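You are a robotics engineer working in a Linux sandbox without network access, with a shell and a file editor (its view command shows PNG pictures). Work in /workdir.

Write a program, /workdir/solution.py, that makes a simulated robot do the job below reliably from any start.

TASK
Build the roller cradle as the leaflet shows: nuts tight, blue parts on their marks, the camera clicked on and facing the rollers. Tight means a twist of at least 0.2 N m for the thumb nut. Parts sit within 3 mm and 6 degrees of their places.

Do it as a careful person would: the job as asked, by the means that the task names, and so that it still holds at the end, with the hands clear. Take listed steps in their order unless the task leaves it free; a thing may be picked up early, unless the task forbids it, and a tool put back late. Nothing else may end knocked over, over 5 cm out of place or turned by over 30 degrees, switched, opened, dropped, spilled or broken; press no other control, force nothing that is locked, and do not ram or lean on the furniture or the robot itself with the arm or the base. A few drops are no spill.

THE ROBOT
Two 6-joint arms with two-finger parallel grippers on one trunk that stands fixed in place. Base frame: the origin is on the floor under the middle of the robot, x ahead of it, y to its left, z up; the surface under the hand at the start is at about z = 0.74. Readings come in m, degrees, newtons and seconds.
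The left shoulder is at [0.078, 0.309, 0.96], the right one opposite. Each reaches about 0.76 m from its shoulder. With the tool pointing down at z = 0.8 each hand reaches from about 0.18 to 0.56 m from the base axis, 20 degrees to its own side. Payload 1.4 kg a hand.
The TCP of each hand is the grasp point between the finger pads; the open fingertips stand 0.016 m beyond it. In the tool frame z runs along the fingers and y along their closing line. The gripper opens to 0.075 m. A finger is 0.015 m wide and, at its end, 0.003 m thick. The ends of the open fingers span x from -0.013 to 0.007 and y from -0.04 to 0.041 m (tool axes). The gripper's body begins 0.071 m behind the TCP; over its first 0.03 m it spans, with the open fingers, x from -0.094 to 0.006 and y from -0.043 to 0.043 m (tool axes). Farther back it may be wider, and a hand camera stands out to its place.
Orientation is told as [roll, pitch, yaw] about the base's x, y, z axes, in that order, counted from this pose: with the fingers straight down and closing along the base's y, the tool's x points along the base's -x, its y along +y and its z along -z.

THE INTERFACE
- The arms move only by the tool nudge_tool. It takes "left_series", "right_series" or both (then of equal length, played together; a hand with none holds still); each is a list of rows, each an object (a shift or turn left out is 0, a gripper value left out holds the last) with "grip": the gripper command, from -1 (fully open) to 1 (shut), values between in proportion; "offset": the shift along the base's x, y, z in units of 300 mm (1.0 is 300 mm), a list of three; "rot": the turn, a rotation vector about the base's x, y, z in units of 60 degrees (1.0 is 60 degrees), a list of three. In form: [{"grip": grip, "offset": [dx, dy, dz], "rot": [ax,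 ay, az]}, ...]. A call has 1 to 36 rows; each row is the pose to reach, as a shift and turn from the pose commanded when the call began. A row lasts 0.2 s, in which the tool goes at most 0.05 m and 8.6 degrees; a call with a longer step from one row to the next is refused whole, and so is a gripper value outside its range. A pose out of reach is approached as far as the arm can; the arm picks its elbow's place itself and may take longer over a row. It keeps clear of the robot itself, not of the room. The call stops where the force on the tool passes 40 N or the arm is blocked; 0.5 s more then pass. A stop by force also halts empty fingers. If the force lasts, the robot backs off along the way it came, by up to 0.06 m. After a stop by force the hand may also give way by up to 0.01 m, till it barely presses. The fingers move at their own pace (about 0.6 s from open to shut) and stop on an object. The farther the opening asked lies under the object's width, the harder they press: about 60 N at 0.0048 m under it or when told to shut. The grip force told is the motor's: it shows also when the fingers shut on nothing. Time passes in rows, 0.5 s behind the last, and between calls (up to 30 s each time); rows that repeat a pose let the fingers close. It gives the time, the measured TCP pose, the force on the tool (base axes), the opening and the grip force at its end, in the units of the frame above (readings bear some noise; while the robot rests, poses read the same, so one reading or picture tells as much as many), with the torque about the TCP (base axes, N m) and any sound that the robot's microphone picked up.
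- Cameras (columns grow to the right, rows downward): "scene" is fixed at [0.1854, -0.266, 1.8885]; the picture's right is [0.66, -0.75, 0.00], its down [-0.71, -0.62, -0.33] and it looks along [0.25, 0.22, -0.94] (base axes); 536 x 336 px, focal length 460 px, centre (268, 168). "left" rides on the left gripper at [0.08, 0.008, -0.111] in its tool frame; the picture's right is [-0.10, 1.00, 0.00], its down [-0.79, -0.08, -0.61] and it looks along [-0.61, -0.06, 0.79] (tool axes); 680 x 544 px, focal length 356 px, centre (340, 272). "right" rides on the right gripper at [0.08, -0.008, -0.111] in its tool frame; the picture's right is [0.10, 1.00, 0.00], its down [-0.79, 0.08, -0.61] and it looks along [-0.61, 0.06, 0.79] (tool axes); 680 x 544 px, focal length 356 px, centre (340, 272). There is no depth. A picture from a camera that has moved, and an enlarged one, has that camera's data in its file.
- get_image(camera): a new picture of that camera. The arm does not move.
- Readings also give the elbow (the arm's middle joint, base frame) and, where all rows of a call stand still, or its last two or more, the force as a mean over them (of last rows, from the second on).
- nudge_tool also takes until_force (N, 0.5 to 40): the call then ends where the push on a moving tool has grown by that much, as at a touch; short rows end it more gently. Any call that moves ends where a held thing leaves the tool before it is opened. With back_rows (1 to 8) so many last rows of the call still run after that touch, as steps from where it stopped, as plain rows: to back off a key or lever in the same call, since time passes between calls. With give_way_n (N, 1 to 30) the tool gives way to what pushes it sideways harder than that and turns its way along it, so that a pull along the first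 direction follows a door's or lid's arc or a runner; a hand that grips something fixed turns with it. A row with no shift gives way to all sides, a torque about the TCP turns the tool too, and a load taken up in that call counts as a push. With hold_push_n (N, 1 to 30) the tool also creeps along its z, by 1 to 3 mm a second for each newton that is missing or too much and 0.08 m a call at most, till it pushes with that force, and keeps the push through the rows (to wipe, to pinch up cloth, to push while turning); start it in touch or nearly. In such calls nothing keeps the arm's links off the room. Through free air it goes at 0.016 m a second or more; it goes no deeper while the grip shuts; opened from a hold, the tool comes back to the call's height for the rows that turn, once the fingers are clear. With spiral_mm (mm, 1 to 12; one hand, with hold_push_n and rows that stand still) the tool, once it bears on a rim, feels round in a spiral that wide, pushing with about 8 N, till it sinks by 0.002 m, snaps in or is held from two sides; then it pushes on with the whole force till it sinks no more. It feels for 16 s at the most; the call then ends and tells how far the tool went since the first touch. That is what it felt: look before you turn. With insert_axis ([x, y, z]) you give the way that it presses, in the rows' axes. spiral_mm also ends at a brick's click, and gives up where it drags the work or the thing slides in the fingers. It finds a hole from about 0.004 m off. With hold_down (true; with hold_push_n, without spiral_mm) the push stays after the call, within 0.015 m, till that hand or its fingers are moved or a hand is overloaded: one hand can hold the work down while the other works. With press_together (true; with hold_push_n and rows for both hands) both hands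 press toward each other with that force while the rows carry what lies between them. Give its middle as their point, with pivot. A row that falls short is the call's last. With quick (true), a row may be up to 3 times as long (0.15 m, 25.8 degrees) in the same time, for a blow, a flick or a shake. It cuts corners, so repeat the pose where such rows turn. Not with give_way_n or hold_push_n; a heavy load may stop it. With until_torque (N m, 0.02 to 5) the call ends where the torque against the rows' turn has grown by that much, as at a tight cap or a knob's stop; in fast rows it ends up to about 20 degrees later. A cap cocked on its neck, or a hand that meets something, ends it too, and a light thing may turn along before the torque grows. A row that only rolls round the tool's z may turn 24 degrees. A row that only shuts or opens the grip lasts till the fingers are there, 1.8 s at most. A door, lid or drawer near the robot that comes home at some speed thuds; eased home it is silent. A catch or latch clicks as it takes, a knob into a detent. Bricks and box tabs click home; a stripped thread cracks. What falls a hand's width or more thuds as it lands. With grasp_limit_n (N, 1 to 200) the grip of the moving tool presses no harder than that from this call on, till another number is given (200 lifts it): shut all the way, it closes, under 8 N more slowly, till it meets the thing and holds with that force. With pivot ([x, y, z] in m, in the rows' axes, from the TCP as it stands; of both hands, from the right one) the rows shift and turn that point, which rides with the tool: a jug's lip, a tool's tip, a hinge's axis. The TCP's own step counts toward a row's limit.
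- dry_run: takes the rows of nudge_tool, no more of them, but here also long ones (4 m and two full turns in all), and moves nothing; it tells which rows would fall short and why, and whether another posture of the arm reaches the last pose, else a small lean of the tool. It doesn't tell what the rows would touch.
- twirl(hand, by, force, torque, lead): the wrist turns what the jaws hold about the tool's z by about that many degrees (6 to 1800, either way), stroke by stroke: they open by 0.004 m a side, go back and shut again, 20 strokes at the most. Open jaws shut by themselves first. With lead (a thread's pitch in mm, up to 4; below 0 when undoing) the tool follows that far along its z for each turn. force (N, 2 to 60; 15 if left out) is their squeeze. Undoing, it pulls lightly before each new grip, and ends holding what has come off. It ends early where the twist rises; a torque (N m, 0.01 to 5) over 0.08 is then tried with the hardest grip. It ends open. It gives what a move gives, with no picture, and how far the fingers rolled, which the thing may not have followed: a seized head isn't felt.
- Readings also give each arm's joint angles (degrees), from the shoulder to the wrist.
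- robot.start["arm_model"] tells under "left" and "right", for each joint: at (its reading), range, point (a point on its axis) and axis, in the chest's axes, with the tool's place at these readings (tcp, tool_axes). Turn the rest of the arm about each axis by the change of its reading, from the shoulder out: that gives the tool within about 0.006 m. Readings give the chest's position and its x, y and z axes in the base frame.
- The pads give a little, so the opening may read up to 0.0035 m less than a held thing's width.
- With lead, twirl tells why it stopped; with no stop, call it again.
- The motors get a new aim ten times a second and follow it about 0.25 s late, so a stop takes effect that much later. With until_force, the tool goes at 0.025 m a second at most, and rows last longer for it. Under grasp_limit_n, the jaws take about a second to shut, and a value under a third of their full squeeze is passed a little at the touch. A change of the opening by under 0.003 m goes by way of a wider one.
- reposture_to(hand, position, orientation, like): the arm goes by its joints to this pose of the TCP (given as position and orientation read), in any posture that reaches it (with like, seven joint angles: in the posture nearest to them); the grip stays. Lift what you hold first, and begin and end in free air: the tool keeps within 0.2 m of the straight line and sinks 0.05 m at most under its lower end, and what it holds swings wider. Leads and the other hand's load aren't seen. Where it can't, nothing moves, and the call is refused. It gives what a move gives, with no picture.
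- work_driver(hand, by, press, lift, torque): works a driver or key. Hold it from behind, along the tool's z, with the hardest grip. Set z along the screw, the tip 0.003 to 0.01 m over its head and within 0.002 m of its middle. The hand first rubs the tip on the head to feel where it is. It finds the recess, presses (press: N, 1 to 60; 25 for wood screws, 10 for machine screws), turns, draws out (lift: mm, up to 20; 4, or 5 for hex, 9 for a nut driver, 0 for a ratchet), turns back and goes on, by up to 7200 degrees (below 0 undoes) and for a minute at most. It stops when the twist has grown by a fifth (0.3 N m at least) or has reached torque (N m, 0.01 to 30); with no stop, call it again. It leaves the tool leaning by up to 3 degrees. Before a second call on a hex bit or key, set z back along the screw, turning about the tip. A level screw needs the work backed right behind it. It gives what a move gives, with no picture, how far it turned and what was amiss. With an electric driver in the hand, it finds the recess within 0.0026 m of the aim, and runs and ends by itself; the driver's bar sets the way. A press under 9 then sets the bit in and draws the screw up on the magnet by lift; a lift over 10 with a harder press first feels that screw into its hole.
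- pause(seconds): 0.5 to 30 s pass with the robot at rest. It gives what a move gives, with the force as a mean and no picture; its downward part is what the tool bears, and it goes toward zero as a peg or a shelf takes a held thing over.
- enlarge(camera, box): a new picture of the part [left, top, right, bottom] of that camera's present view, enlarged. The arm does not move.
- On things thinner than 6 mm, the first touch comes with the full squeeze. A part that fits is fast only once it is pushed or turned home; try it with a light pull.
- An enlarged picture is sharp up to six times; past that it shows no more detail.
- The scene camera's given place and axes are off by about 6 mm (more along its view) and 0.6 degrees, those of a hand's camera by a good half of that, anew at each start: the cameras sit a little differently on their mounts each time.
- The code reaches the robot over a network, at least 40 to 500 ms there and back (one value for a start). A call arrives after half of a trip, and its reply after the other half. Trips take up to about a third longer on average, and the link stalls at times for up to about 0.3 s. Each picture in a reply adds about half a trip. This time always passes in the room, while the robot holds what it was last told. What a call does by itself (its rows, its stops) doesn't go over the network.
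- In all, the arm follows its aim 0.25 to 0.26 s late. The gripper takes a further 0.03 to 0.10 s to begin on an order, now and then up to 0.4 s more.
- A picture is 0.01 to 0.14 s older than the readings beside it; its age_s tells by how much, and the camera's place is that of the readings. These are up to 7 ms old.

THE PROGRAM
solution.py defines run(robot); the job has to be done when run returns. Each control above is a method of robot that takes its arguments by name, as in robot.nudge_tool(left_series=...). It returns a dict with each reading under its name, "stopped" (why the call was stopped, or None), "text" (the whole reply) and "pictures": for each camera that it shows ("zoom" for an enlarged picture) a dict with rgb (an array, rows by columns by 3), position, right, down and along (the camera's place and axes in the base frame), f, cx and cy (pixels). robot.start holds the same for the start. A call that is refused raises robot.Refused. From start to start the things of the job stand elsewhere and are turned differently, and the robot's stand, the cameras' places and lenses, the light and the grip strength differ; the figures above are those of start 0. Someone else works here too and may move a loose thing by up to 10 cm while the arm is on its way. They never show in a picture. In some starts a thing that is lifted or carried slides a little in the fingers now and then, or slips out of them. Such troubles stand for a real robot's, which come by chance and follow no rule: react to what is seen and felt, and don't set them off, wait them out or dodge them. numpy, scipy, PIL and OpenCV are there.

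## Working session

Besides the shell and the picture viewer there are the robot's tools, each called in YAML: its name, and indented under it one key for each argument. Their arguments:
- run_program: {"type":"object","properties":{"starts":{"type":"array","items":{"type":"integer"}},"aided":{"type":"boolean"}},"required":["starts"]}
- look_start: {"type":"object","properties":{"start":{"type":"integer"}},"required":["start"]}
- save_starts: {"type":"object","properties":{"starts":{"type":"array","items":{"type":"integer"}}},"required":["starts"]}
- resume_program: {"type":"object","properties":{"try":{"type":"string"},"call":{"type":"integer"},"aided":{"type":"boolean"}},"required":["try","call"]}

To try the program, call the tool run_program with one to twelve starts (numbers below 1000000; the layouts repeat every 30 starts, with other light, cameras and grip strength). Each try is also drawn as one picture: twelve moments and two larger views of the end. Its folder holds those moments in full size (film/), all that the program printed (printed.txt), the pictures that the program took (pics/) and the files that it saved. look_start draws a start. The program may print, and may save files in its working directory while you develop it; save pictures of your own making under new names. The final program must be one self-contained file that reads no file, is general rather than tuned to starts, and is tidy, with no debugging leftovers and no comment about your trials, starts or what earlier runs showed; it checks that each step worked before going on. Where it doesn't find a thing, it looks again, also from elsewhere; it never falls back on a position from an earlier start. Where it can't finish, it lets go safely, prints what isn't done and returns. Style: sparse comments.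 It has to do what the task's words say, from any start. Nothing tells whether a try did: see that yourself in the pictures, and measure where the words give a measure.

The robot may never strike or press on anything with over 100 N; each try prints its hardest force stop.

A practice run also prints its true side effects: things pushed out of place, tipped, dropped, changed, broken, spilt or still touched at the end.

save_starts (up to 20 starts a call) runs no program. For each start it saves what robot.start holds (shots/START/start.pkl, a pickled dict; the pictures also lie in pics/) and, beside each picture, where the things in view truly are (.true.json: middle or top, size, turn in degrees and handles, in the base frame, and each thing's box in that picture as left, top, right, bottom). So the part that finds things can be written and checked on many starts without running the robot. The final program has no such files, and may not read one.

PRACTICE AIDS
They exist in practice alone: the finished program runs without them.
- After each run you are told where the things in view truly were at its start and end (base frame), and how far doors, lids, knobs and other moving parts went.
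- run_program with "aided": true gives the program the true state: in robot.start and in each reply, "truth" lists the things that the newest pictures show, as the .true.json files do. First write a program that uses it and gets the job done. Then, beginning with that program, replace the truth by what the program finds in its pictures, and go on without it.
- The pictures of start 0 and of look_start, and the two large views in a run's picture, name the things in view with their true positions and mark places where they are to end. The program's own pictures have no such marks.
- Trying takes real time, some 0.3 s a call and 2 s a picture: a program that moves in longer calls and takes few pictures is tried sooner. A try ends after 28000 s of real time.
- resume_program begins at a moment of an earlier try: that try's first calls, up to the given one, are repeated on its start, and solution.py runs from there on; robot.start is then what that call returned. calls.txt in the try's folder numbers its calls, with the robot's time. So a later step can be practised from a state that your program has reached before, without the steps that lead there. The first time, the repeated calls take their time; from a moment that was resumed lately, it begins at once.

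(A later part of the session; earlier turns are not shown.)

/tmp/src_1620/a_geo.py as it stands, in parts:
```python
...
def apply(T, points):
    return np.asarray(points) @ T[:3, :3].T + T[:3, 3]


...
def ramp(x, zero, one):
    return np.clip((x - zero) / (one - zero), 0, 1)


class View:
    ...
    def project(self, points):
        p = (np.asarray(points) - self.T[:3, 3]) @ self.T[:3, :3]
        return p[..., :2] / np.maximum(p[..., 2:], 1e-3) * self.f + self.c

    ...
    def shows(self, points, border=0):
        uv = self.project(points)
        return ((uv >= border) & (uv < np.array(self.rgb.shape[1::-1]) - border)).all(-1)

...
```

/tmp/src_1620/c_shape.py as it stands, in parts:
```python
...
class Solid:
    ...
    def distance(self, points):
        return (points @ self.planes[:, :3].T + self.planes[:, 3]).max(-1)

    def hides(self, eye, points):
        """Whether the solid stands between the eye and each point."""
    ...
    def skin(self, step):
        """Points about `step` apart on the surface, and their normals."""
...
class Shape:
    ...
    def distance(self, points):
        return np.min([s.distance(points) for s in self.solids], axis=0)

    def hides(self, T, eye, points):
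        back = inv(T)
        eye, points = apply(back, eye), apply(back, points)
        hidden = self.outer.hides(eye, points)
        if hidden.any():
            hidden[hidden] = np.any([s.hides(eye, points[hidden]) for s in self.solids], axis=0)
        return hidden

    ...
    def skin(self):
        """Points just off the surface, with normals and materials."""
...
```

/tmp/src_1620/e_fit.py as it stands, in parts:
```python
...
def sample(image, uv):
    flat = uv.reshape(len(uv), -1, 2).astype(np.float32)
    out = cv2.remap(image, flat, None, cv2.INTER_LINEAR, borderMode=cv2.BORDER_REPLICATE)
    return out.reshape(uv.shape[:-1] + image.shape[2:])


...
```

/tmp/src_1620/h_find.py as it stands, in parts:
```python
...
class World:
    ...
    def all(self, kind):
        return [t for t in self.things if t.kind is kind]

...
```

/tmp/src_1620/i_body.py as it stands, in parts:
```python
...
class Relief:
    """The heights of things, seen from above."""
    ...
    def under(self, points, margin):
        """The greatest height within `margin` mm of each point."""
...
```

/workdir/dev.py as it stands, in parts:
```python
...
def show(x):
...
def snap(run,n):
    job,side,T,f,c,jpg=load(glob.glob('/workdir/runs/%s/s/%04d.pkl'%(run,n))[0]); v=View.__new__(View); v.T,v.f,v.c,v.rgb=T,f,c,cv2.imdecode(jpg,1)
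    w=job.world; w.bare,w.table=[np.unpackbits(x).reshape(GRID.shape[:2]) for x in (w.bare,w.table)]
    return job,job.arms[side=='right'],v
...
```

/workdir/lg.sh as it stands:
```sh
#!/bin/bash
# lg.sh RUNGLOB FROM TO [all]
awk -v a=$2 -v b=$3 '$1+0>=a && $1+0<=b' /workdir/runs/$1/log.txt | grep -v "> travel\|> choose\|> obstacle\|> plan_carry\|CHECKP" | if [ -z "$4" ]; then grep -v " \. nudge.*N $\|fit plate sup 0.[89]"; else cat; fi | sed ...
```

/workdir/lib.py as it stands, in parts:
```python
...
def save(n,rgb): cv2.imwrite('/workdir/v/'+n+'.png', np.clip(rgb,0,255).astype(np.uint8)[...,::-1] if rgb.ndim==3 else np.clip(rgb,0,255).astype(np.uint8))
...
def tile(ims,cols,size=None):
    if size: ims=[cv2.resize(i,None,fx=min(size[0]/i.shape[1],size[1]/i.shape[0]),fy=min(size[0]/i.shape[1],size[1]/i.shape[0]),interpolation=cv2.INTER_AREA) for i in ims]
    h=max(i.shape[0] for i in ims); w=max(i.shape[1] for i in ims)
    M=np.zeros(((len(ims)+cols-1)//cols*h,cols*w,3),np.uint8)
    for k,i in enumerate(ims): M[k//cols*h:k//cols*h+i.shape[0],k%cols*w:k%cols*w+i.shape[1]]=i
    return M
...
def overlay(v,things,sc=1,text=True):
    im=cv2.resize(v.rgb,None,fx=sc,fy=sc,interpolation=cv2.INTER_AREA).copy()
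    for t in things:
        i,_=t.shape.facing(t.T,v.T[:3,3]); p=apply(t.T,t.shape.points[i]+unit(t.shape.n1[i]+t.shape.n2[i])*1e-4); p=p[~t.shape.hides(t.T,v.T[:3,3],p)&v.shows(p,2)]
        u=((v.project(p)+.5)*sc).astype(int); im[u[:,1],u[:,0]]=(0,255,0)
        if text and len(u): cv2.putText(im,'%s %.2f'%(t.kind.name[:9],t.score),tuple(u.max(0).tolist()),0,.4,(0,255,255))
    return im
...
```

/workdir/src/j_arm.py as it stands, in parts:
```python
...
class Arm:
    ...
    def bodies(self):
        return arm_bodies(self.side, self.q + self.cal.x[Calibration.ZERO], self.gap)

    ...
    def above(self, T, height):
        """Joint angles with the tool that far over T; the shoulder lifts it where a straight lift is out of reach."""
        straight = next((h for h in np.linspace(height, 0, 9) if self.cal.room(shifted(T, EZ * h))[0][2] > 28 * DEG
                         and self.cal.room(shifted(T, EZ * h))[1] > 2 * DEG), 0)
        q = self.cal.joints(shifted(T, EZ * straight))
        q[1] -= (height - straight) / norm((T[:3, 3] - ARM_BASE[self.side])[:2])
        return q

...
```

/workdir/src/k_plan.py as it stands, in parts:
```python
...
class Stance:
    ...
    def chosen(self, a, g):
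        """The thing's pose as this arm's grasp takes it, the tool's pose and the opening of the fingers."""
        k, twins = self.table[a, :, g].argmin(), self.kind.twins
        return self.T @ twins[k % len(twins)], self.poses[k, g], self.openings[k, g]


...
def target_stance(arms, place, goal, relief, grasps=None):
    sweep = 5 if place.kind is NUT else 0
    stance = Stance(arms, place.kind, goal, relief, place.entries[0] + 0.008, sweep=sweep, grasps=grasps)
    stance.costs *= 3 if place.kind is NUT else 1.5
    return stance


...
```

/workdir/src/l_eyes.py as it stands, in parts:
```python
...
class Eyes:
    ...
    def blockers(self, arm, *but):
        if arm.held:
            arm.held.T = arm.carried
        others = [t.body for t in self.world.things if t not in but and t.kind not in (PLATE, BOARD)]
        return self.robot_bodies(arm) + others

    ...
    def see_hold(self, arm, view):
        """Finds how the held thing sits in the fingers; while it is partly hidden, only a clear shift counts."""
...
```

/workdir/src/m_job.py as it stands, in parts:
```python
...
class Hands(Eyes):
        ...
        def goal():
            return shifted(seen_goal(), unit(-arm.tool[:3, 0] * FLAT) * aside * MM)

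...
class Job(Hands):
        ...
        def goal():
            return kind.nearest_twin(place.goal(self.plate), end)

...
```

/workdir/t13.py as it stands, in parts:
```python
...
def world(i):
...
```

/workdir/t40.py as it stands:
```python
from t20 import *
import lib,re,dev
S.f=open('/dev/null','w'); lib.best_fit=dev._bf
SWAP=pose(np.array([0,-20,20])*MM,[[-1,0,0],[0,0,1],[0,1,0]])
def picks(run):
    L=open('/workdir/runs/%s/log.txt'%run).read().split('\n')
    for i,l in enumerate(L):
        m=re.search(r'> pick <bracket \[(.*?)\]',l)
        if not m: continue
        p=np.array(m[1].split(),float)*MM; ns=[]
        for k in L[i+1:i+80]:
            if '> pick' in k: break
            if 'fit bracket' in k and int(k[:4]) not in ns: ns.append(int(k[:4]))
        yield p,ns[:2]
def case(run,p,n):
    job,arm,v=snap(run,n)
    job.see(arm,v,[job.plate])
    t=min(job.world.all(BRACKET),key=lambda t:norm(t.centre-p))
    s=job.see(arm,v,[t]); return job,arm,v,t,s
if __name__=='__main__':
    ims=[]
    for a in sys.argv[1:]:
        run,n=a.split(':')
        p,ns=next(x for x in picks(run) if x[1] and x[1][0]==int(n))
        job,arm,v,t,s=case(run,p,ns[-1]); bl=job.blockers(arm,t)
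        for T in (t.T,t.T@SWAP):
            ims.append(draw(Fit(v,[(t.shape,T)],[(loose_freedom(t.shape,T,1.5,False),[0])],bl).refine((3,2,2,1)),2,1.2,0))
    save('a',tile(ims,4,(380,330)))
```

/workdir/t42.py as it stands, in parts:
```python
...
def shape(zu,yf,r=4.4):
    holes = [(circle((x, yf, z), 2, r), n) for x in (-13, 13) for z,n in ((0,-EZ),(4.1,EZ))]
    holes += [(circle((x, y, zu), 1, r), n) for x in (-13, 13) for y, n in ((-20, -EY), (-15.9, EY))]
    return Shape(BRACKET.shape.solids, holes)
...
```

run_program:
  starts: [245,243,275]

```text
start 245: the program ran to its end; ended at 1607 s after 711 calls; force stops 0; side effects: none; picture: runs/045_start245/film.png
truly, at the start (base frame, m): cradle bracket middle [0.573, 0.244, 0.76], turned -80.0 degrees; cradle bracket middle [0.522, 0.515, 0.76], turned -29.0 degrees; cradle bracket middle [0.47, -0.218, 0.76], turned -26.0 degrees; cradle bracket middle [0.29, -0.253, 0.76], turned 159.0 degrees; cradle rail middle [0.237, 0.073, 0.75], turned 61.0 degrees; roller saddle middle [0.414, 0.487, 0.767], turned -103.0 degrees; roller middle [0.44, -0.334, 0.77], turned -76.0 degrees; roller middle [0.489, -0.322, 0.77], turned -76.0 degrees; roller saddle middle [0.377, 0.206, 0.767], turned -177.0 degrees; roller middle [0.537, -0.31, 0.77], turned -76.0 degrees; roller middle [0.586, -0.298, 0.77], turned -76.0 degrees; end stop middle [0.226, 0.248, 0.79], turned -173.0 degrees; camera post middle [0.347, -0.418, 0.788], turned 179.0 degrees; thumb nut middle [0.455, 0.276, 0.766], turned 41.0 degrees; thumb nut middle [0.418, 0.356, 0.778], turned -170.0 degrees; thumb nut middle [0.57, 0.404, 0.766], turned -51.0 degrees
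truly, at the end (base frame, m): cradle bracket middle [0.431, -0.095, 0.772], turned -90.0 degrees; cradle bracket middle [0.431, 0.095, 0.772], turned -90.0 degrees; cradle bracket middle [0.37, -0.095, 0.772], turned 90.0 degrees; cradle bracket middle [0.369, 0.095, 0.772], turned 90.0 degrees; cradle rail middle [0.4, 0.001, 0.762], turned -90.0 degrees; roller saddle middle [0.414, 0.487, 0.767], turned -103.0 degrees; roller middle [0.44, -0.334, 0.77], turned -76.0 degrees; roller middle [0.489, -0.322, 0.77], turned -76.0 degrees; roller saddle middle [0.377, 0.206, 0.767], turned -177.0 degrees; roller middle [0.537, -0.31, 0.77], turned -76.0 degrees; roller middle [0.586, -0.298, 0.77], turned -76.0 degrees; end stop middle [0.226, 0.248, 0.79], turned -173.0 degrees; camera post middle [0.347, -0.418, 0.788], turned 179.0 degrees; thumb nut middle [0.364, 0.108, 0.783], turned -92.0 degrees; thumb nut middle [0.436, 0.108, 0.783], turned 104.0 degrees; thumb nut middle [0.436, -0.108, 0.783], turned -125.0 degrees
dev.Enough
['642 out of reach', '647 out of reach', '658 no free way for the hand', '659 no free way for the hand', '660 no free way for the hand', '660 no free way for the hand'] calls 711 pics 133 t 1606 real 2301 cpu 583 MB 336

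start 243: the program ran to its end; ended at 1650 s after 753 calls; force stops 0; side effects: none; picture: runs/045_start243/film.png
truly, at the start (base frame, m): cradle bracket middle [0.626, 0.342, 0.76], turned -94.0 degrees; cradle bracket middle [0.51, 0.139, 0.76], turned 32.0 degrees; cradle bracket middle [0.359, -0.412, 0.76], turned 163.0 degrees; cradle bracket middle [0.561, -0.388, 0.76], turned 115.0 degrees; cradle rail middle [0.307, 0.156, 0.75], turned 88.0 degrees; roller saddle middle [0.255, 0.073, 0.767], turned 166.0 degrees; roller middle [0.512, -0.49, 0.77], turned -86.0 degrees; roller middle [0.562, -0.487, 0.77], turned -86.0 degrees; roller saddle middle [0.54, 0.06, 0.767], turned -60.0 degrees; roller middle [0.612, -0.483, 0.77], turned -86.0 degrees; roller middle [0.662, -0.48, 0.77], turned -86.0 degrees; end stop middle [0.309, -0.126, 0.79], turned 29.0 degrees; camera post middle [0.37, -0.281, 0.788], turned -105.0 degrees; thumb nut middle [0.45, 0.357, 0.766], turned -140.0 degrees; thumb nut middle [0.591, 0.199, 0.766], turned 174.0 degrees; thumb nut middle [0.516, 0.286, 0.778], turned -61.0 degrees
truly, at the end (base frame, m): cradle bracket middle [0.481, -0.005, 0.772], turned -90.0 degrees; cradle bracket middle [0.419, -0.005, 0.772], turned 90.0 degrees; cradle bracket middle [0.419, -0.195, 0.772], turned 90.0 degrees; cradle bracket middle [0.481, -0.195, 0.772], turned -90.0 degrees; cradle rail middle [0.449, -0.101, 0.762], turned 90.0 degrees; roller saddle middle [0.255, 0.073, 0.767], turned 166.0 degrees; roller middle [0.512, -0.49, 0.77], turned -86.0 degrees; roller middle [0.562, -0.487, 0.77], turned -86.0 degrees; roller saddle middle [0.54, 0.06, 0.767], turned -60.0 degrees; roller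 middle [0.612, -0.483, 0.77], turned -86.0 degrees; roller middle [0.662, -0.48, 0.77], turned -86.0 degrees; end stop middle [0.309, -0.126, 0.79], turned 29.0 degrees; camera post middle [0.37, -0.281, 0.788], turned -105.0 degrees; thumb nut middle [0.486, 0.008, 0.783], turned -179.0 degrees; thumb nut middle [0.414, -0.208, 0.783], turned -153.0 degrees; thumb nut middle [0.414, 0.008, 0.783], turned 155.0 degrees
dev.Enough
['479 the thumb nut has slipped', '481 stopped in row 1 (left hand): the held t'] calls 753 pics 135 t 1649 real 1909 cpu 63 MB 348

start 275: the program ran to its end; ended at 1637 s after 764 calls; force stops 0; side effects: none; picture: runs/045_start275/film.png
truly, at the start (base frame, m): cradle bracket middle [0.573, 0.244, 0.76], turned -80.0 degrees; cradle bracket middle [0.522, 0.515, 0.76], turned -29.0 degrees; cradle bracket middle [0.47, -0.218, 0.76], turned -26.0 degrees; cradle bracket middle [0.29, -0.253, 0.76], turned 159.0 degrees; cradle rail middle [0.237, 0.073, 0.75], turned 61.0 degrees; roller saddle middle [0.414, 0.487, 0.767], turned -103.0 degrees; roller middle [0.44, -0.334, 0.77], turned -76.0 degrees; roller middle [0.489, -0.322, 0.77], turned -76.0 degrees; roller saddle middle [0.377, 0.206, 0.767], turned -177.0 degrees; roller middle [0.537, -0.31, 0.77], turned -76.0 degrees; roller middle [0.586, -0.298, 0.77], turned -76.0 degrees; end stop middle [0.226, 0.248, 0.79], turned -173.0 degrees; camera post middle [0.347, -0.418, 0.788], turned 179.0 degrees; thumb nut middle [0.455, 0.276, 0.766], turned 41.0 degrees; thumb nut middle [0.418, 0.356, 0.778], turned -170.0 degrees; thumb nut middle [0.57, 0.404, 0.766], turned -51.0 degrees
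truly, at the end (base frame, m): cradle bracket middle [0.431, -0.095, 0.772], turned -90.0 degrees; cradle bracket middle [0.431, 0.095, 0.772], turned -90.0 degrees; cradle bracket middle [0.369, -0.095, 0.772], turned 90.0 degrees; cradle bracket middle [0.37, 0.094, 0.772], turned 88.0 degrees; cradle rail middle [0.4, 0.0, 0.762], turned -90.0 degrees; roller saddle middle [0.414, 0.487, 0.767], turned -103.0 degrees; roller middle [0.44, -0.334, 0.77], turned -76.0 degrees; roller middle [0.489, -0.322, 0.77], turned -76.0 degrees; roller saddle middle [0.377, 0.206, 0.767], turned -177.0 degrees; roller middle [0.537, -0.31, 0.77], turned -76.0 degrees; roller middle [0.586, -0.298, 0.77], turned -76.0 degrees; end stop middle [0.226, 0.248, 0.79], turned -173.0 degrees; camera post middle [0.347, -0.418, 0.788], turned 179.0 degrees; thumb nut middle [0.364, 0.108, 0.783], turned -90.0 degrees; thumb nut middle [0.436, -0.108, 0.783], turned -112.0 degrees; thumb nut middle [0.364, -0.108, 0.783], turned 71.0 degrees
dev.Enough
['537 the thumb nut is not where it was', '551 the thumb nut has slipped', '553 stopped in row 1 (left hand): the held t', '694 the rail needs another grasp', '704 no free way for the hand', '705 no free way for the hand', '709 no free way for the hand'] calls 764 pics 145 t 1637 real 1980 cpu 120 MB 609
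```

```bash
cd /workdir; ./lg.sh 045_start245 638 672 all | grep -v "fit \|CHECKPOINT\|PRINT\|inspect\|search\|> choose\|> obstacle\|> plan_carry" | cut -c1-330; echo; ./lg.sh 045_start275 690 720 | grep -v "PRINT\|inspect\|search" | cut -c1-150
```

```text
 638 1440.7 BUILT <at thumb nut [108 -36]> [-0.0 -0.0 0.1 0.0 0.2 0.0]
 638 1440.7 > advance <at rail [0 0]>
 638 1440.7 < choose <rail [205 5 749]> 
 638 1440.7 < plan_carry <carry left 2.9 w20 o36 lean 30 to [412 11 752]> 
 638 1440.7 > pick <rail [205 5 749]> <carry left 2.9 w20 o36 lean 30 to [412 11 752]>
 639 1448.2 . nudge r 25 [97.5 -521.7 1028.1] F [0 2 -2] Tz 0.04 gap 39.3 0N 
 640 1448.9 . repos l 0 [97.1 524.2 1029.5] F [-0 -1 0] Tz 0.03 gap 38.9 0N 
 641 1455.0 . nudge l 30 [202.9 3.5 822.6] F [-0 0 0] Tz 0.00 gap 35.8 0N left hand out of reach, approached as far as the arm can: row 27 (row 27: the arm would meet the
 642 1455.8 . repos l 0 [203.2 3.9 822.8] F [0 0 -0] Tz 0.01 gap 35.8 0N 
 642 1455.8 TROUBLE out of reach
 642 1455.8 > recover
 643 1457.7 . nudge l 7 [203.8 5.0 871.5] F [1 -1 0] Tz -0.01 gap 35.8 0N 
 643 1457.7 > hunt
 643 1457.7 > scan_at 0.26
 644 1463.9 . nudge l 27 [427.9 388.1 897.2] F [-3 -2 -0] Tz -0.04 gap 74.9 0N 
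 645 1463.9 > advance <at rail [0 0]>
 645 1463.9 < choose <rail [205 5 749]> 
 645 1463.9 < plan_carry <carry left 2.9 w20 o36 lean 30 to [412 11 752]> 
 645 1463.9 > pick <rail [205 5 749]> <carry left 2.9 w20 o36 lean 30 to [412 11 752]>
 646 1471.5 . nudge l 33 [210.3 -11.2 859.5] F [-0 2 1] Tz -0.04 gap 35.8 0N left hand out of reach, approached as far as the arm can: row 27 (row 27: the arm would meet 
 647 1472.3 . repos l 0 [210.7 -10.7 859.1] F [0 1 -0] Tz -0.02 gap 35.8 0N 
 647 1472.3 TROUBLE out of reach
 647 1472.3 > recover
 648 1474.2 . nudge l 7 [212.7 -9.8 908.2] F [0 0 -0] Tz -0.03 gap 35.8 0N 
 648 1474.2 > advance <at rail [0 0]>
 648 1474.2 < choose <rail [205 5 749]> 
 648 1474.2 < plan_carry <carry left 4.0 w20 o36 lean -10 to [270 -0 740]> cpu 3
 648 1474.2 > pick <rail [205 5 749]> <carry left 4.0 w20 o36 lean -10 to [270 -0 740]>
 649 1486.4 . nudge l 36 [206.9 22.4 803.7] F [-0 2 0] Tz 0.00 gap 35.8 0N 
 651 1487.8 . nudge l 3 [205.0 22.8 783.9] F [-1 2 -1] Tz -0.01 gap 35.8 0N 
 652 1488.7 . nudge l 2 [207.4 20.3 784.2] F [-0 0 0] Tz -0.02 gap 35.8 0N 
 652 1488.7 settle 1 [2.2 -1.9 -0.3 -0.1 -0.2 0.1] -> [0.0 0.6 -0.5 0.1 -0.1 0.1] 
 653 1490.1 . nudge l 4 [205.5 22.8 766.1] F [-0 1 1] Tz 0.05 gap 35.8 0N 
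 655 1491.3 . nudge l 3 [206.8 20.2 764.0] F [-0 1 -1] Tz -0.02 gap 35.8 0N 
 655 1491.3 settle 1 [1.6 -2.1 -2.4 -0.5 -0.4 0.1] -> [0.1 0.4 -0.1 0.0 -0.0 0.1] 
 656 1492.3 . nudge l 1 [207.6 20.2 764.0] F [-0 0 2] Tz -0.01 gap 19.7 58N 
 657 1493.8 . nudge l 5 [210.1 16.9 797.3] F [1 -2 -0] Tz 0.02 gap 19.7 58N 
 658 1493.8 > set_down left
 658 1493.8 > bring left 0.015
 658 1493.8 TROUBLE no free way for the hand
 658 1493.8 > recover
 659 1499.3 . nudge l 7 [212.3 19.0 843.3] F [2 -1 -3] Tz 0.07 gap 19.7 58N 
 659 1499.3 > set_down left
 659 1499.3 > bring left 0.015
 659 1499.3 TROUBLE no free way for the hand
 659 1499.3 > recover
 660 1503.3 . nudge l 7 [214.8 16.0 895.3] F [1 0 -2] Tz -0.01 gap 19.7 58N 
 660 1503.3 > set_down left
 660 1503.3 > bring left 0.015
 660 1503.3 TROUBLE no free way for the hand
 660 1503.3 > recover
 660 1503.3 > set_down left
 660 1503.3 > bring left 0.015
 660 1503.3 TROUBLE no free way for the hand
 660 1503.3 > recover
 660 1503.3 > set_down left
 660 1503.3 > bring left 0.015
 661 1539.1 . nudge l 26 [303.2 348.5 798.5] F [-0 -0 -0] Tz 0.01 gap 19.7 59N 
 663 1542.2 . nudge l 10 [303.8 352.0 804.5] F [2 0 -1] Tz 0.02 gap 19.7 58N 
 665 1544.1 . nudge l 6 [301.7 351.4 778.7] F [-0 -1 -2] Tz -0.01 gap 19.7 57N 
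 666 1545.4 . nudge l 4 [303.8 353.4 772.5] F [-0 -1 -1] Tz 0.00 gap 19.7 58N 
 666 1545.4 > press left
 667 1547.2 . nudge l 6 [304.0 356.3 761.6] F [1 -0 0] Tz 0.01 gap 19.7 58N 
 667 1547.2 < press 2.199e-05 
 667 1547.2 > let_go left 0.036
 668 1547.9 . nudge l 1 [304.0 354.8 762.1] F [-1 -0 -2] Tz -0.06 gap 19.7 58N 
 669 1548.9 . nudge l 1 [303.9 355.3 762.0] F [-1 -1 0] Tz 0.04 gap 35.7 0N 
 670 1550.8 . nudge l 7 [303.5 355.2 793.5] F [1 1 -1] Tz 0.03 gap 35.7 0N 
 671 1550.8 > hunt
 671 1550.8 > scan_at 0.26
 672 1555.7 . nudge l 20 [324.0 300.7 878.0] F [1 1 -0] Tz 0.00 gap 74.8 0N 

 690 1467.8 fit nut sup 0.87 seen 53 d [0.3 0.1 -0.6 -0.0 -0.1 -0.7] x2 0
 690 1467.8 BUILT <at thumb nut [108 -36]> [-0.1 0.3 -0.6 0.1 -0.0 0.0]
 690 1467.8 > advance <at rail [0 0]>
 690 1467.8 < choose <rail [241 75 749]> 
 690 1467.8 < plan_carry <carry left 2.5 w20 o36 lean 30 to [405 5 752]> 
 690 1467.8 > pick <rail [241 75 749]> <carry left 2.5 w20 o36 lean 30 to [405 5 752]>
 692 1476.9 . repos l 0 [97.0 523.2 1029.8] F [0 0 0] Tz 0.00 gap 29.6 0N 
 694 1483.9 fit rail sup 0.87 seen 127 d [-1.9 -2.3 -1.8 0.0 -0.2 -0.0] x2 6
 694 1483.9 TROUBLE the rail needs another grasp
 694 1483.9 > recover
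 695 1486.9 > advance <at rail [0 0]>
 695 1486.9 < choose <rail [239 73 749]> 
 695 1486.9 < plan_carry <carry left 2.6 w20 o36 lean 0 to [405 5 752]> 
 695 1486.9 > pick <rail [239 73 749]> <carry left 2.6 w20 o36 lean 0 to [405 5 752]>
 697 1496.3 fit rail sup 0.99 seen 219 d [0.6 -0.2 -0.3 0.1 -0.5 0.2] x2 2
 698 1498.5 settle 0 [1.1 -0.7 -1.4 -0.1 -0.3 0.0] -> [1.1 -0.7 -1.4 -0.1 -0.3 0.0] 
 700 1500.4 fit rail sup 0.93 seen 181 d [0.0 0.1 -0.6 0.2 -0.2 -0.1] x2 1
 701 1502.4 settle 1 [1.1 -1.5 -2.1 -0.1 0.1 -0.4] -> [-0.9 0.5 -0.1 0.0 0.3 -0.3] 
 704 1505.6 fit rail sup 0.94 seen 163 d [0.3 -0.1 0.5 0.8 0.1 -0.1] x2 1
 704 1505.6 > seat left <at rail [0 0]>
 704 1505.6 > bring left 0.052
 704 1505.6 TROUBLE no free way for the hand
 704 1505.6 > recover
 705 1513.2 > set_down left
 705 1513.2 > bring left 0.015
 705 1513.2 TROUBLE no free way for the hand
 705 1513.2 > recover
 706 1517.0 > set_down left
 706 1517.0 > bring left 0.015
 709 1526.9 fit rail sup 0.96 seen 134 d [-0.2 -1.4 -3.7 -9.7 0.3 0.1] x2 12
 709 1526.9 TROUBLE no free way for the hand
 709 1526.9 > recover
 710 1536.1 > set_down left
 710 1536.1 > bring left 0.015
 713 1548.2 fit rail sup 0.94 seen 134 d [0.2 0.3 0.1 1.9 -1.1 0.1] x2 0
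 715 1552.8 > press left
 716 1554.7 < press 0.001934 
 716 1554.7 > let_go left 0.036
 720 1559.2 fit rail sup 0.98 seen 200 d [-1.9 1.1 -0.2 0.6 0.0 -0.1] x2 3
 720 1559.2 > hunt
 720 1559.2 > scan_at 0.26
```

```bash
cd /workdir; grep -h "out of reach, app" runs/045_start245/log.txt | cut -c100-420; grep " world " runs/045_start245/log.txt | head -1 | tr '<' '\n' | grep "rail\|plate"; grep "fit rail" runs/045_start245/log.txt | head -8;  ./lg.sh 045_start275 720 735 | grep "pick\|TROU"; cat > t67.py <<'E'
from t64 import *
for run,n in (('045_start275',704),('045_start245',658)):
    job,arm,v=snap(run,n); job.see(arm,v,[job.plate]); job.see_hold(arm,v)
    place=job.steps[2][0]; rel=Relief(job.world.bodies(arm.held))
    st=target_stance([arm],place,place.goal(job.plate),rel,arm.grasps); print(st.costs.min(),f1(arm.hold[:3,3]*1e3))
    if np.isinf(st.costs.min()): continue
    T,tool,o=st.chosen(0,0); q=arm.above(tool,.052+.025); print(f1(arm.q/DEG,0),f1(q/DEG,0),np.round(st.table[0,:,0],1))
    load=apply(arm.hold,RAIL.shape.corners)
    for k in range(7):
        r=[]
        for s in np.linspace(0,1,9):
            ends=[np.clip(x-np.array([0,9,0,0,0,0])*k*DEG+np.array([0,-6,9,0,0,0])*k*DEG*ramp(x[2],110*DEG,60*DEG),*(LIMITS.T*.97)) for x in (arm.q,q)]
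            T=arm.cal.tool(ends[0]*(1-s)+ends[1]*s); l=apply(T@arm.hold,RAIL.shape.skin[0])
            r.append('%.0f/%.0f'%(DECK.distance(apply(inv(arm.cal.base),l)).min()*1e3,(l[:,2]-rel.under(l,20)).min()*1e3))
        print(k,*r)
print(LIMITS/DEG)
E
cd /tmp/w; timeout 500 python3 /workdir/t67.py
```

```text
h, approached as far as the arm can: row 27 (row 27: the arm would meet the robot's body; short by 0.012 m and 2.0 degrees)
each, approached as far as the arm can: row 27 (row 27: the arm would meet the robot's body; short by 0.006 m and 1.0 degrees)
plate [412 11 754]>59/0 
rail [205 5 749]>79/3 
  42  258.0     fit rail sup 0.76 seen 167 d [0.0 0.0 -1.1 -0.2 -0.2 -0.1] x2 2
  46  285.1    fit rail sup 0.89 seen 186 d [0.9 1.6 0.1 0.1 0.6 0.1] x2 3
  48  316.6     fit rail sup 0.54 seen 164 d [-0.3 -0.0 -1.9 -0.2 0.8 0.1] x2 11
  54  413.1     fit rail sup 0.86 seen 245 d [1.5 1.4 -0.1 -0.2 -0.1 0.1] x2 1
  56  445.4    fit rail sup 0.65 seen 115 d [-0.4 -2.4 -1.1 -0.1 -0.1 -0.4] x2 2
 650 1486.4   fit rail sup 0.98 seen 191 d [-0.6 0.3 0.2 0.3 -0.1 0.3] x2 1
 654 1490.1   fit rail sup 0.85 seen 137 d [-0.2 0.1 -0.7 0.0 -0.2 0.1] x2 1
 658 1493.8   fit rail sup 0.94 seen 115 d [0.2 -0.1 -0.7 0.3 0.1 0.1] x2 0
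 724 1568.9 > pick <rail [263 96 749]> <carry left 1.3 w20 o30 lean 4 to [405 5 752]>
0.3981818122313959 [1.8 -0.2 23.0]
[-44 16 133 30 -2 -107] [-45 53 56 70 -2 43] [inf inf inf inf 0.3 inf inf inf]
0 12/30 3/-26 -6/-17 -15/7 -20/54 21/21 78/11 147/16 221/21
1 1/60 -25/20 -30/35 -29/73 -18/102 16/96 70/90 135/75 207/85
2 16/60 4/66 3/86 5/122 11/134 22/146 57/162 116/138 183/143
3 56/93 49/112 40/135 36/158 39/161 49/172 65/190 95/213 154/195
4 96/138 93/158 74/181 62/184 59/182 67/189 83/207 106/131 136/262
5 132/185 136/202 106/223 84/206 74/196 76/199 90/213 113/137 144/188
6 164/241 176/257 134/256 102/223 82/204 78/200 86/209 106/143 136/172
inf [34.7 -0.1 27.6]
[[-140.  140.]
 [ -88.  118.]
 [  15.  175.]
 [ -88.   88.]
 [ -88.   88.]
 [-118.  118.]]
```

```bash
cd /workdir; sed -n '/^class Finder/,$p' src/h_find.py; cat > t68.py <<'E'
from t40 import *
ims=[]
for n in (42,46,48,54,56,650):
    job,arm,v=snap('045_start245',n); job.see(arm,v,[job.plate]); r=job.world.all(RAIL); print(n,[(show(t),t.doubt,round(t.score,2)) for t in r]); ims.append(overlay(v,r,1))
save('a',tile(ims,3))
E
cd /tmp/w; python3 /workdir/t68.py
```

```text
class Finder:
    """Searches one picture for things that the world still lacks; witnesses: other (picture, robot's bodies)."""
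    SIZE, SLIDE = 120, 22
    GOOD, FAIR = 0.72, 0.55

    def __init__(self, world, view, robot, witnesses=()):
        self.world, self.view, self.robot, self.witnesses = world, view, robot, witnesses
        self.unexplained = np.ones(view.rgb.shape[:2], np.float32)
        world.note_table(view)
        for plate in world.all(PLATE):
            paint(self.unexplained, view, *plate.body, 2 * MM, 0.5)
        for body in robot + world.bodies(*world.all(BOARD), *world.all(PLATE)):
            self.explain(*body)

    def explain(self, shape, T):
        paint(self.unexplained, self.view, shape, T, 2 * MM, 0)

    def fresh(self, colour):
        """The pixels of this material that nothing known accounts for; the plate accounts for black alone."""
        return self.view.colours[..., colour] * (self.unexplained > (0.7 if colour == BLACK else 0.2))

    def blobs(self, colour, size, height):
        """How much each place of the table stands out as an unexplained patch of this material."""
        grid = GRID + EZ * height
        patch = sample(self.fresh(colour), self.view.project(grid)) * self.view.shows(grid)
        inner, outer = (cv2.blur(patch, (int(k * size / CELL) | 1,) * 2) for k in (1, 5))
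        behind = cell_of(self.view.at_height(self.view.project(grid), TABLE_Z))
        return cv2.blur(inner - outer, (5, 5)) * self.world.table * (self.world.table[behind] if colour == METAL else 1)

    def guesses(self, kind, rests, seed, yaws=None):
        """The likeliest poses near the seed, by sliding each look of the thing over the picture."""
        reach = max(kind.shape.radius, 0.035) * 2.1
        view = self.view.cut(seed, reach, self.SIZE)
        maps = np.concatenate([1 / (1 + (edge_maps(view.tones) / 1.5) ** 2), likeness(view.colours).transpose(2, 0, 1)])
        maps = np.pad(maps, [(0, 0)] + [(self.SLIDE, self.SLIDE)] * 2)
        windows = np.lib.stride_tricks.sliding_window_view(maps, (2 * self.SLIDE + 1,) * 2, (1, 2))
        pixel, floor, found = view.project(seed), self.world.floor(seed), []

        def vote(layers, uv):
            u, v = np.clip(np.round(uv), 0, self.SIZE - 1).astype(int).T
            return windows[layers, v, u].mean(0)

        for rest in rests:
            height = floor + apply(rest, kind.shape.centre)[2]
            place = view.at_height(pixel, height)
            all_round = np.arange(0, 360 / kind.repeats(rest) - 1, 10 if reach < 0.15 else 6) * DEG
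            for yaw in all_round if yaws is None else yaws:
                T = standing(*place[:2], floor, yaw) @ rest
                points, tangents, skin, colours = kind.look((view.T[:3, 3] - place) @ T[:3, :3])
                uv = view.project(apply(T, points))
                along = view.project(apply(T, points + tangents * MM)) - uv
                layers = np.round(np.arctan2(along[:, 0], -along[:, 1]) / math.pi * 8).astype(int) % 8
                score = vote(layers, uv) * vote(8 + colours, view.project(apply(T, skin)))
                v, u = np.unravel_index(score.argmax(), score.shape)
                middle = view.at_height(pixel + (u - self.SLIDE, v - self.SLIDE), height)
                found.append((float(score[v, u]), shifted(T, middle - place), rest, yaw))
        return sorted(found, key=lambda f: -f[0])

    def landings(self, kind, T, level):
        """The pose moved along the line of sight onto the floor and, if it leans, onto what stands there."""
        view, shape = self.view, kind.shape
        middle, low = apply(T, shape.centre), apply(T, shape.corners)[:, 2].min() - 0.004 * (not level)
        heights = middle[2] - low + self.world.floor(middle) + np.arange(1 if level else 27) * 3 * MM
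        poses = np.array([shifted(T, view.at_height(view.project(middle), h) - middle) for h in heights])
        if level:
            return poses if kind in PARTS else [T]
        clear = Relief(self.world.bodies()).spares(poses, shape.skin[0], 0, -6).argmax()
        return poses[[0, clear] if clear > 3 else [0]]

    def judge(self, kind, T, level):
        world, shape, eye, middle = self.world, kind.shape, self.view.T[:3, 3], apply(T, kind.shape.centre)
        others = [t.body for t in world.things if t.kind not in (PLATE, BOARD)]
        views = [(self.view, self.robot)] + [
            (view, robot) for view, robot in self.witnesses
            if (shape.radius < 0.07 or not level) and norm(view.T[:3, 3] - eye) > 0.05
            and norm(view.T[:3, 3] - middle) < 0.42 and colour_match(view, shape, T, robot + others)[1] > 0.55]
        B = loose_freedom(shape, T, 0.05 * shape.radius / MM)
        if not level:
            B = np.hstack([B, freedom(apply(T, shape.centre), 0, 10), slide(unit(middle - eye) * 6)])
        scores = {}
        for view, robot in views * min(len(views), 2):
            fit = Fit(view, [(shape, T)], [(B, [0])], robot + others)
            rough = view not in scores and (scores or shape.radius > 0.07 or not level)
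            T = (fit.search(4, 300) if rough else fit).refine((5, 3, 2, 2)).poses()[0]
            T = self.slid(T) if kind is RAIL else T
            match, share = colour_match(view, shape, T, robot + others, True)
            scores[view] = fit.support[0] * ramp(match, 0.3, 0.72) * (share > 0.5)
            depth = slide(unit(middle - view.T[:3, 3]) * 4 * (not level))
            B = np.hstack([B @ np.linalg.cholesky(fit.cov), loose_freedom(shape, T, 1.2, level), depth])
        if (not world.has_room(shape, T) or kind in PARTS and REACH[cell_of(apply(T, shape.centre))] > 0.85
                or not level and (len(views) < 2 or not world.bears(shape, T))):
            return Thing(kind, T, 0)
        thing = Thing(kind, T, np.mean(list(scores.values())) - min(1.5 * self.leftover(kind, T), 0.2))
        thing.level = level or (np.abs(difference(world.settled(thing), T)) < 5 * UNITS).all()
        if len(views) > 1:
            thing.doubt = 3.0
        else:
            thing.score -= 0.15 * sum(t.kind is kind and norm(t.centre - thing.centre) < 0.012 for t in world.refuted)
        return thing

    def slid(self, T):
        """The rail's pose, moved along its length to where most of it is."""
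        steps = np.arange(-350, 351)
        line = apply(T, RAIL.shape.centre + np.outer(steps, EX) * MM) + EZ * 10 * MM
        metal = sample(np.where(self.unexplained > 0.2, self.view.colours[..., METAL], 0.5), self.view.project(line))
        sums = np.convolve(np.where(self.view.shows(line), metal, 0.5), np.ones(311), 'same')
        return T @ pose(EX * steps[sums.argmax()] * MM)

    def leftover(self, kind, T):
        """The share of the thing's surroundings that has its colour and belongs to nothing else."""
        ring = np.zeros(self.unexplained.shape, np.uint8)
        paint(ring, self.view, kind.shape, T, 7 * MM, 1)
        paint(ring, self.view, kind.shape, T, 2 * MM, 0)
        return float(self.fresh(kind.colour)[ring > 0].sum() / (ring.sum() + 1))

    def best_near(self, kinds, seed, posture):
        """posture: 0 upright, 1 toppled, 2 leaning on something."""
        found = [(f, k) for k in kinds for f in self.guesses(k, (k.rests[:1], k.rests[1:], k.props)[posture], seed)]
        found.sort(key=lambda f: -f[0][0])
        tried, things = [], []
        for (score, T, rest, yaw), kind in found:
            if len(tried) == 4 + 2 * posture or score < max(0.25, (0.75, 0.75, 0.5)[posture] * found[0][0][0]):
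                break
            if not any(kind is k and kind.angle(T, other) < 25 * DEG for k, other in tried):
                tried.append((kind, T))
                T = self.guesses(kind, [rest], apply(T, kind.shape.centre), yaw + np.arange(-3, 4) * 3 * DEG)[0][1]
                things += [self.judge(kind, T, posture < 2) for T in self.landings(kind, T, posture < 2)]
        return things

    def take(self, kinds, seed, least, postures=3):
        things = []
        for posture in range(min(postures, 3 if self.witnesses else 2)):
            if max((t.score for t in things), default=0) < 0.75:
                for thing in self.best_near(kinds, seed, posture):
                    thing.score -= (posture > 0) * (0.05 if thing.kind is NUT or self.witnesses else 0.15)
                    things.append(thing)
        best = max(things, key=lambda t: t.score, default=None)
        if best and best.score > least:
            self.world.things.append(best)
            if best.kind is not BOARD:
                self.explain(*best.body)
            return best

    def find(self, kinds, size, height=0.025, least=FAIR, patience=5):
        spent = np.ones(GRID.shape[:2], np.float32)
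        while patience and self.world.lacking(kinds):
            blobs = self.blobs(kinds[0].colour, size, height) * spent
            i, j = np.unravel_index(blobs.argmax(), blobs.shape)
            if blobs[i, j] < 0.15:
                break
            if not self.take(self.world.lacking(kinds), GRID[i, j] + EZ * height, least):
                cv2.circle(spent, (int(j), int(i)), int(max(size, 0.025) / CELL), 0, -1)
                patience -= 1

    def find_leaflet(self):
        """By the line on which it stands, since its top is often out of the picture."""
        view, world, found = self.view, self.world, []
        paper = (1 - 2 * view.colours[..., WOOD] - 0.4 * view.colours[..., BLACK]) * self.unexplained
        paper = sample(paper, view.project(GRID)) * view.shows(GRID) * world.table
        for yaw in np.arange(-80, 81, 2) * DEG:
            x, y = np.tensordot(rot(EZ * -yaw)[:2, :2], np.mgrid[-100:101, -100:101] * CELL / MM, 1)
            sheet, before = ((np.abs(x - middle) < 15) & (np.abs(y) < 212) for middle in (15, -15))
            score = cv2.filter2D(paper, -1, (sheet / sheet.sum() - before / before.sum()) / 2)
            found.append((score.max(), standing(*GRID[np.unravel_index(score.argmax(), score.shape)], yaw)))
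        score, T = max(found, key=lambda f: f[0])
        if score > 0.65:
            world.things.append(Thing(LEAFLET, T))
            self.explain(LEAFLET.shape, T)

    def find_furniture(self):
        self.find([PLATE], 0.11, 0.012)
        if self.world.lacking([LEAFLET]):
            self.find_leaflet()
        self.find([BOARD], 0.08, 0.012, 0.4, 2)

    def find_parts(self, least=FAIR):
        world = self.world
        if world.lacking([RACK]):
            self.find([FULL_RACK], 0.05, least=0.45, patience=3)
            for full in world.all(FULL_RACK):
                world.things.remove(full)
                world.things += [Thing(RACK, full.T)] + [Thing(ROLLER, full.T @ slot) for slot in SLOTS]
        else:
            self.find([ROLLER], 0.015, 0.015, least)
        self.find([SADDLE, STOP, POST], 0.025, 0.04, least, 8)
        self.find([RAIL], 0.02, 0.02, least, 8)
        self.find([CAMERA, NUT], 0.022, 0.03, least, 6)
        self.find([BRACKET], 0.025, 0.02, least, 8)

    def find_on_plate(self):
        """Black parts don't stand out there, so it is searched all over; a nut's stem mirrors the black."""
        world = self.world
        for plate in world.all(PLATE):
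            for x, y in itertools.product(range(-140, 141, 40), (-40, 0, 40)):
                seed = apply(plate.T, np.array([x, y, 26]) * MM)
                if self.view.shows(seed) and not self.take(world.lacking([NUT, CAMERA]), seed, 0.65):
                    self.take(world.lacking([NUT]), seed, 0.52, postures=1)
42 [('<rail [203 4 749]>', 7.0, np.float64(0.79))]
46 [('<rail [203 4 749]>', 3, np.float64(0.79))]
48 [('<rail [204 6 750]>', 3, np.float64(0.79))]
54 [('<rail [204 6 750]>', 3, np.float64(0.79))]
56 [('<rail [205 7 750]>', 3, np.float64(0.79))]
650 [('<rail [205 5 749]>', 3, np.float64(0.79))]
```

View /workdir/v/a.png

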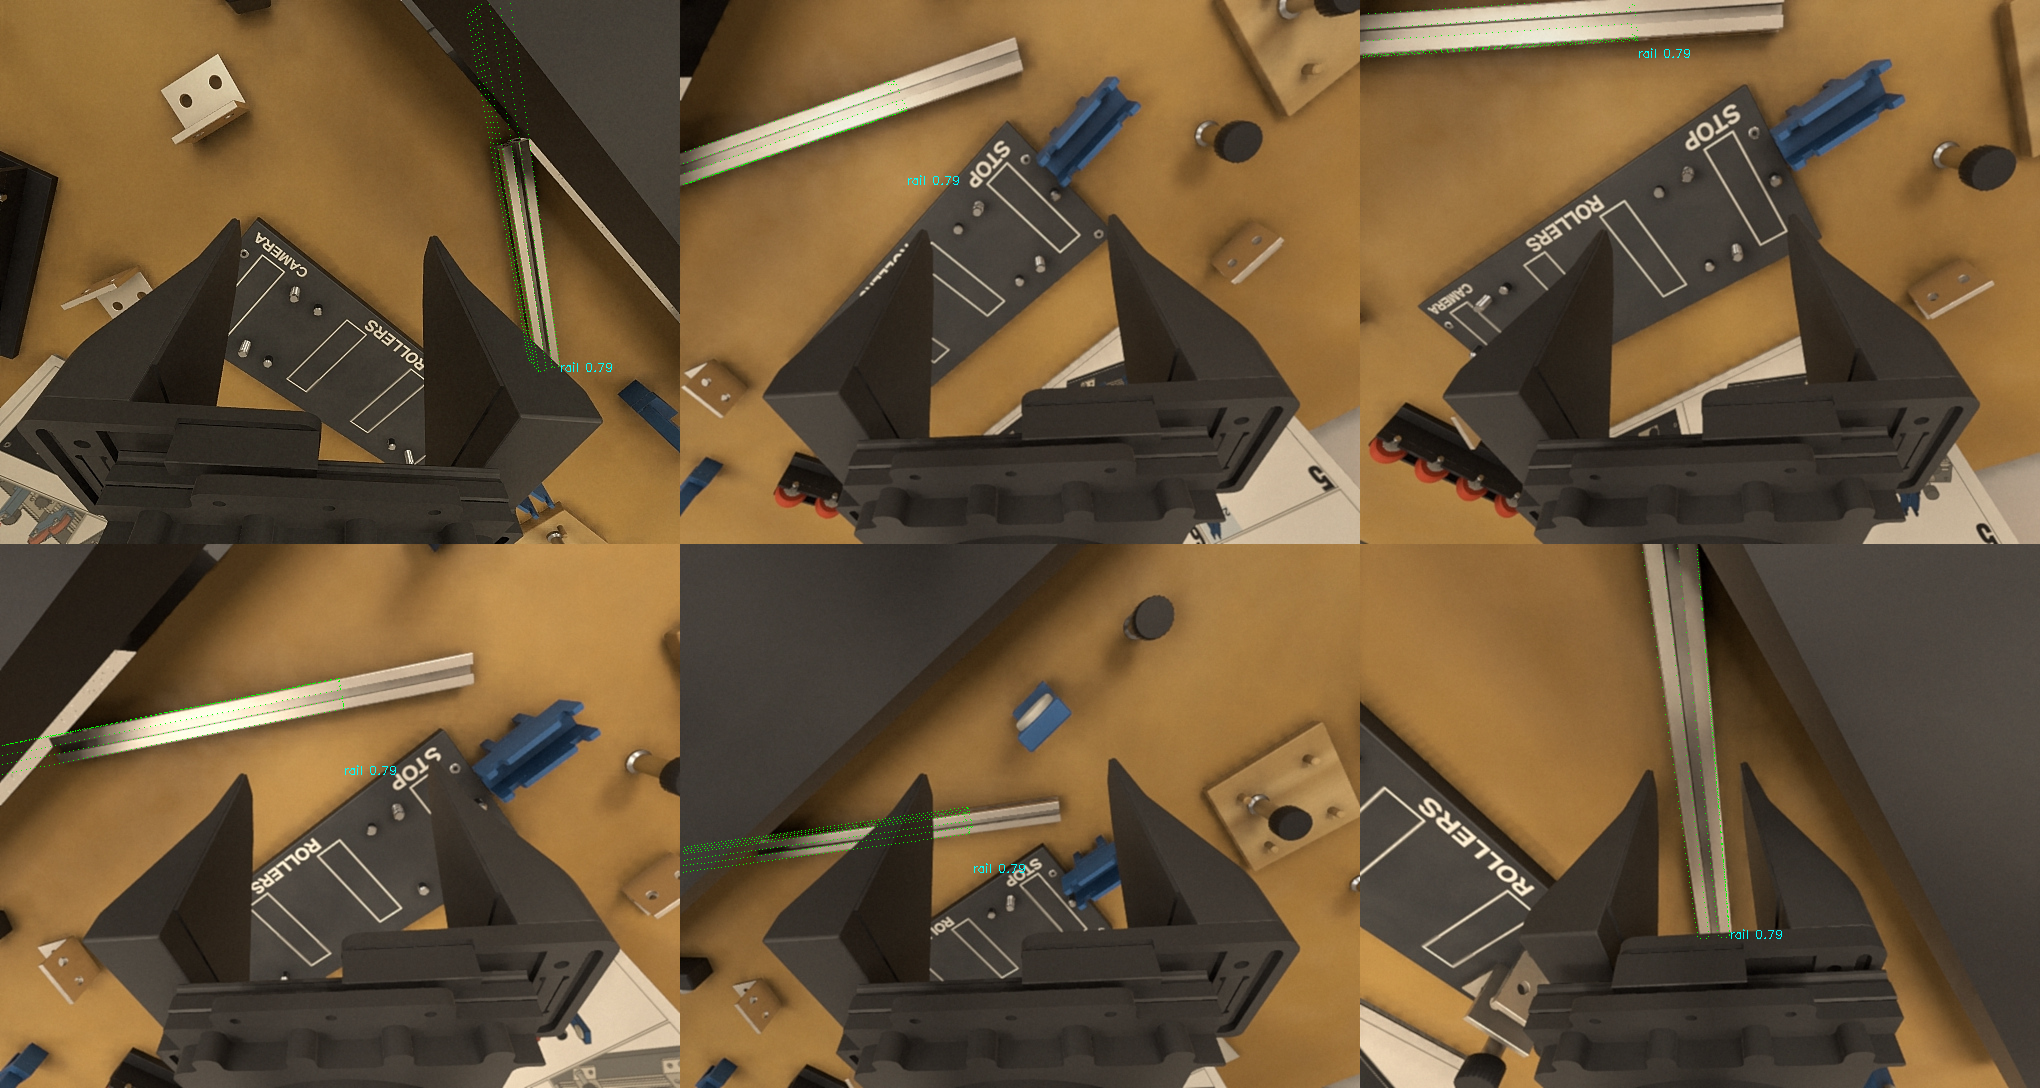

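```bash
cd /workdir; sed -n '1,/^class Finder/p' src/h_find.py | grep -n "def colour_match" -A24; cat > t69.py <<'E'
from t40 import *
def ev(view,T,blockers):
    steps = np.arange(-350, 351)
    line = apply(T, RAIL.shape.centre + np.outer(steps, EX) * MM) + EZ * 10 * MM
    shown=view.shows(line)
    for s,B in blockers: shown[shown]=~s.hides(B,view.T[:3,3],line[shown])
    c=sample(view.colours,view.project(line))
    out=[]
    for e in (c[:,METAL]*2-1,c[:,METAL]-c[:,WOOD]):
        sums=np.convolve(e*shown,np.ones(311),'same')-0.1*np.abs(steps)
        out+=[steps[sums.argmax()],round(sums.max()-sums[350])]
    return out
n0=0
for f in sorted(glob.glob('/workdir/runs/%s/log.txt'%sys.argv[1])):
    run=f.split('/')[-2]; res=[]
    for n in sorted({int(l[:4]) for l in open(f) if 'fit rail' in l}):
        job,arm,v=snap(run,n); r=job.world.all(RAIL)
        if not r or r[0].built or arm.held or job.steps[2][0].tried: continue
        job.see(arm,v,[job.plate]); s=job.see(arm,v,r,.6)
        if not s or s<.6: continue
        o=ev(v,r[0].T,job.blockers(arm,r[0])); n0+=1
        if max(o[1],o[3])>5: res.append('%d:%d/%d,%d/%d'%(n,*o))
    if res: print(run,*res)
print(n0)
E
cd /tmp/w; (timeout 280 python3 /workdir/t69.py '04[15]*' > a.txt & timeout 280 python3 /workdir/t69.py '03[46]*' > b.txt; wait); cat a.txt b.txt
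```

```text
23:def colour_match(view, shape, T, blockers, strict=False):
24-    """How well the picture has the thing's materials, and how much of the thing is in sight."""
25-    points, colours = shape.skin_in_sight(T, view.T[:3, 3])
26-    points = apply(T, points)
27-    seen = view.shows(points)
28-    for other, place in blockers:
29-        seen[seen] = ~other.hides(place, view.T[:3, 3], points[seen])
30-    if seen.sum() < 5:
31-        return 0.0, 0.0
32-    pixels = view.project(points[seen])
33-    found = likeness(sample(view.colours[..., :3], pixels), sample(view.colours[..., 3:], pixels))
34-    match = found[np.arange(seen.sum()), colours[seen]]
35-    main = colours[seen] == shape.solids[0].colour
36-    return float(min(match.mean(), match[main].mean() if strict and main.mean() > 0.25 else 1)), float(seen.mean())
37-
38-
39-def bare_at(view, thing):
40-    points = apply(thing.T, thing.shape.skin[0])
41-    return (sample(view.colours[..., WOOD], view.project(points)) * view.shows(points)).mean() > 0.8
42-
43-
44-def likeness(*layers):
45-    """Bare metal mirrors the table and the plate; blue looks black in the shade."""
46-    colours = np.concatenate(layers, -1)
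47-    colours[..., BLUE] += 0.35 * colours[..., BLACK]
041_start233 352:8/9,8/4 536:13/14,19/17
041_start234 28:12/10,10/9
041_start235 29:11/9,10/8 39:-9/7,-8/6 122:-8/6,-7/6 442:-10/8,-8/6
041_start236 157:198/173,6/4 316:143/57,1/0
041_start238 37:-7/6,-6/5
041_start239 22:13/11,11/9 377:6/9,6/10 452:8/4,9/6
041_start240 28:18/7,22/12
045_start243 717:-13/11,-11/9 724:-18/15,-16/14
045_start245 42:129/18,0/0 46:91/82,92/82 54:87/64,88/64 56:159/89,90/81 671:108/54,0/0 677:173/22,-10/9
045_start275 694:-83/69,-83/68 726:-11/10,-10/9
89
034_start210 963:-17/14,-15/12 968:-27/23,-25/21
034_start211 42:-94/19,0/0 896:-25/21,-21/17 899:-47/40,-43/35
034_start212 754:-14/11,-12/10 757:-19/16,-18/16
034_start213 583:274/153,0/0 681:-13/10,-10/8 685:-17/15,-16/14
034_start214 24:243/182,5/1
034_start215 42:34/19,-3/3 681:-10/8,-9/7
034_start216 25:178/153,7/5
034_start217 674:-12/10,-11/9
034_start218 33:-242/59,-9/8 667:-200/143,-10/9
034_start219 217:6/4,9/6
034_start220 23:9/7,8/7 33:-10/8,-8/6 658:-13/11,-11/9 663:-18/15,-16/14
034_start237 25:13/11,13/15 783:-23/19,-21/17 786:-44/38,-41/26
036_start221 195:-8/7,-7/6 773:-7/6,-6/5 885:25/22,0/0 889:55/47,0/0
036_start222 36:-9/8,-8/7
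036_start223 37:133/11,-5/4 790:-11/9,-9/8
036_start224 791:11/9,10/8
036_start226 33:-8/7,-7/6 849:-12/7,-10/6
036_start227 32:-8/7,-8/6 76:11/13,11/14 489:8/7,7/6 739:-10/9,-9/8
036_start229 34:-168/145,-5/4 766:11/9,10/8
036_start230 28:12/10,11/9 38:-9/8,-8/7 46:9/6,11/8 837:28/24,25/21 840:66/57,62/49 861:-16/14,-16/14 863:-29/24,-26/22 866:-63/55,-59/52 882:-36/26,-31/10 888:27/41,27/46 890:52/45,48/41 893:73/63,0/0
171
```

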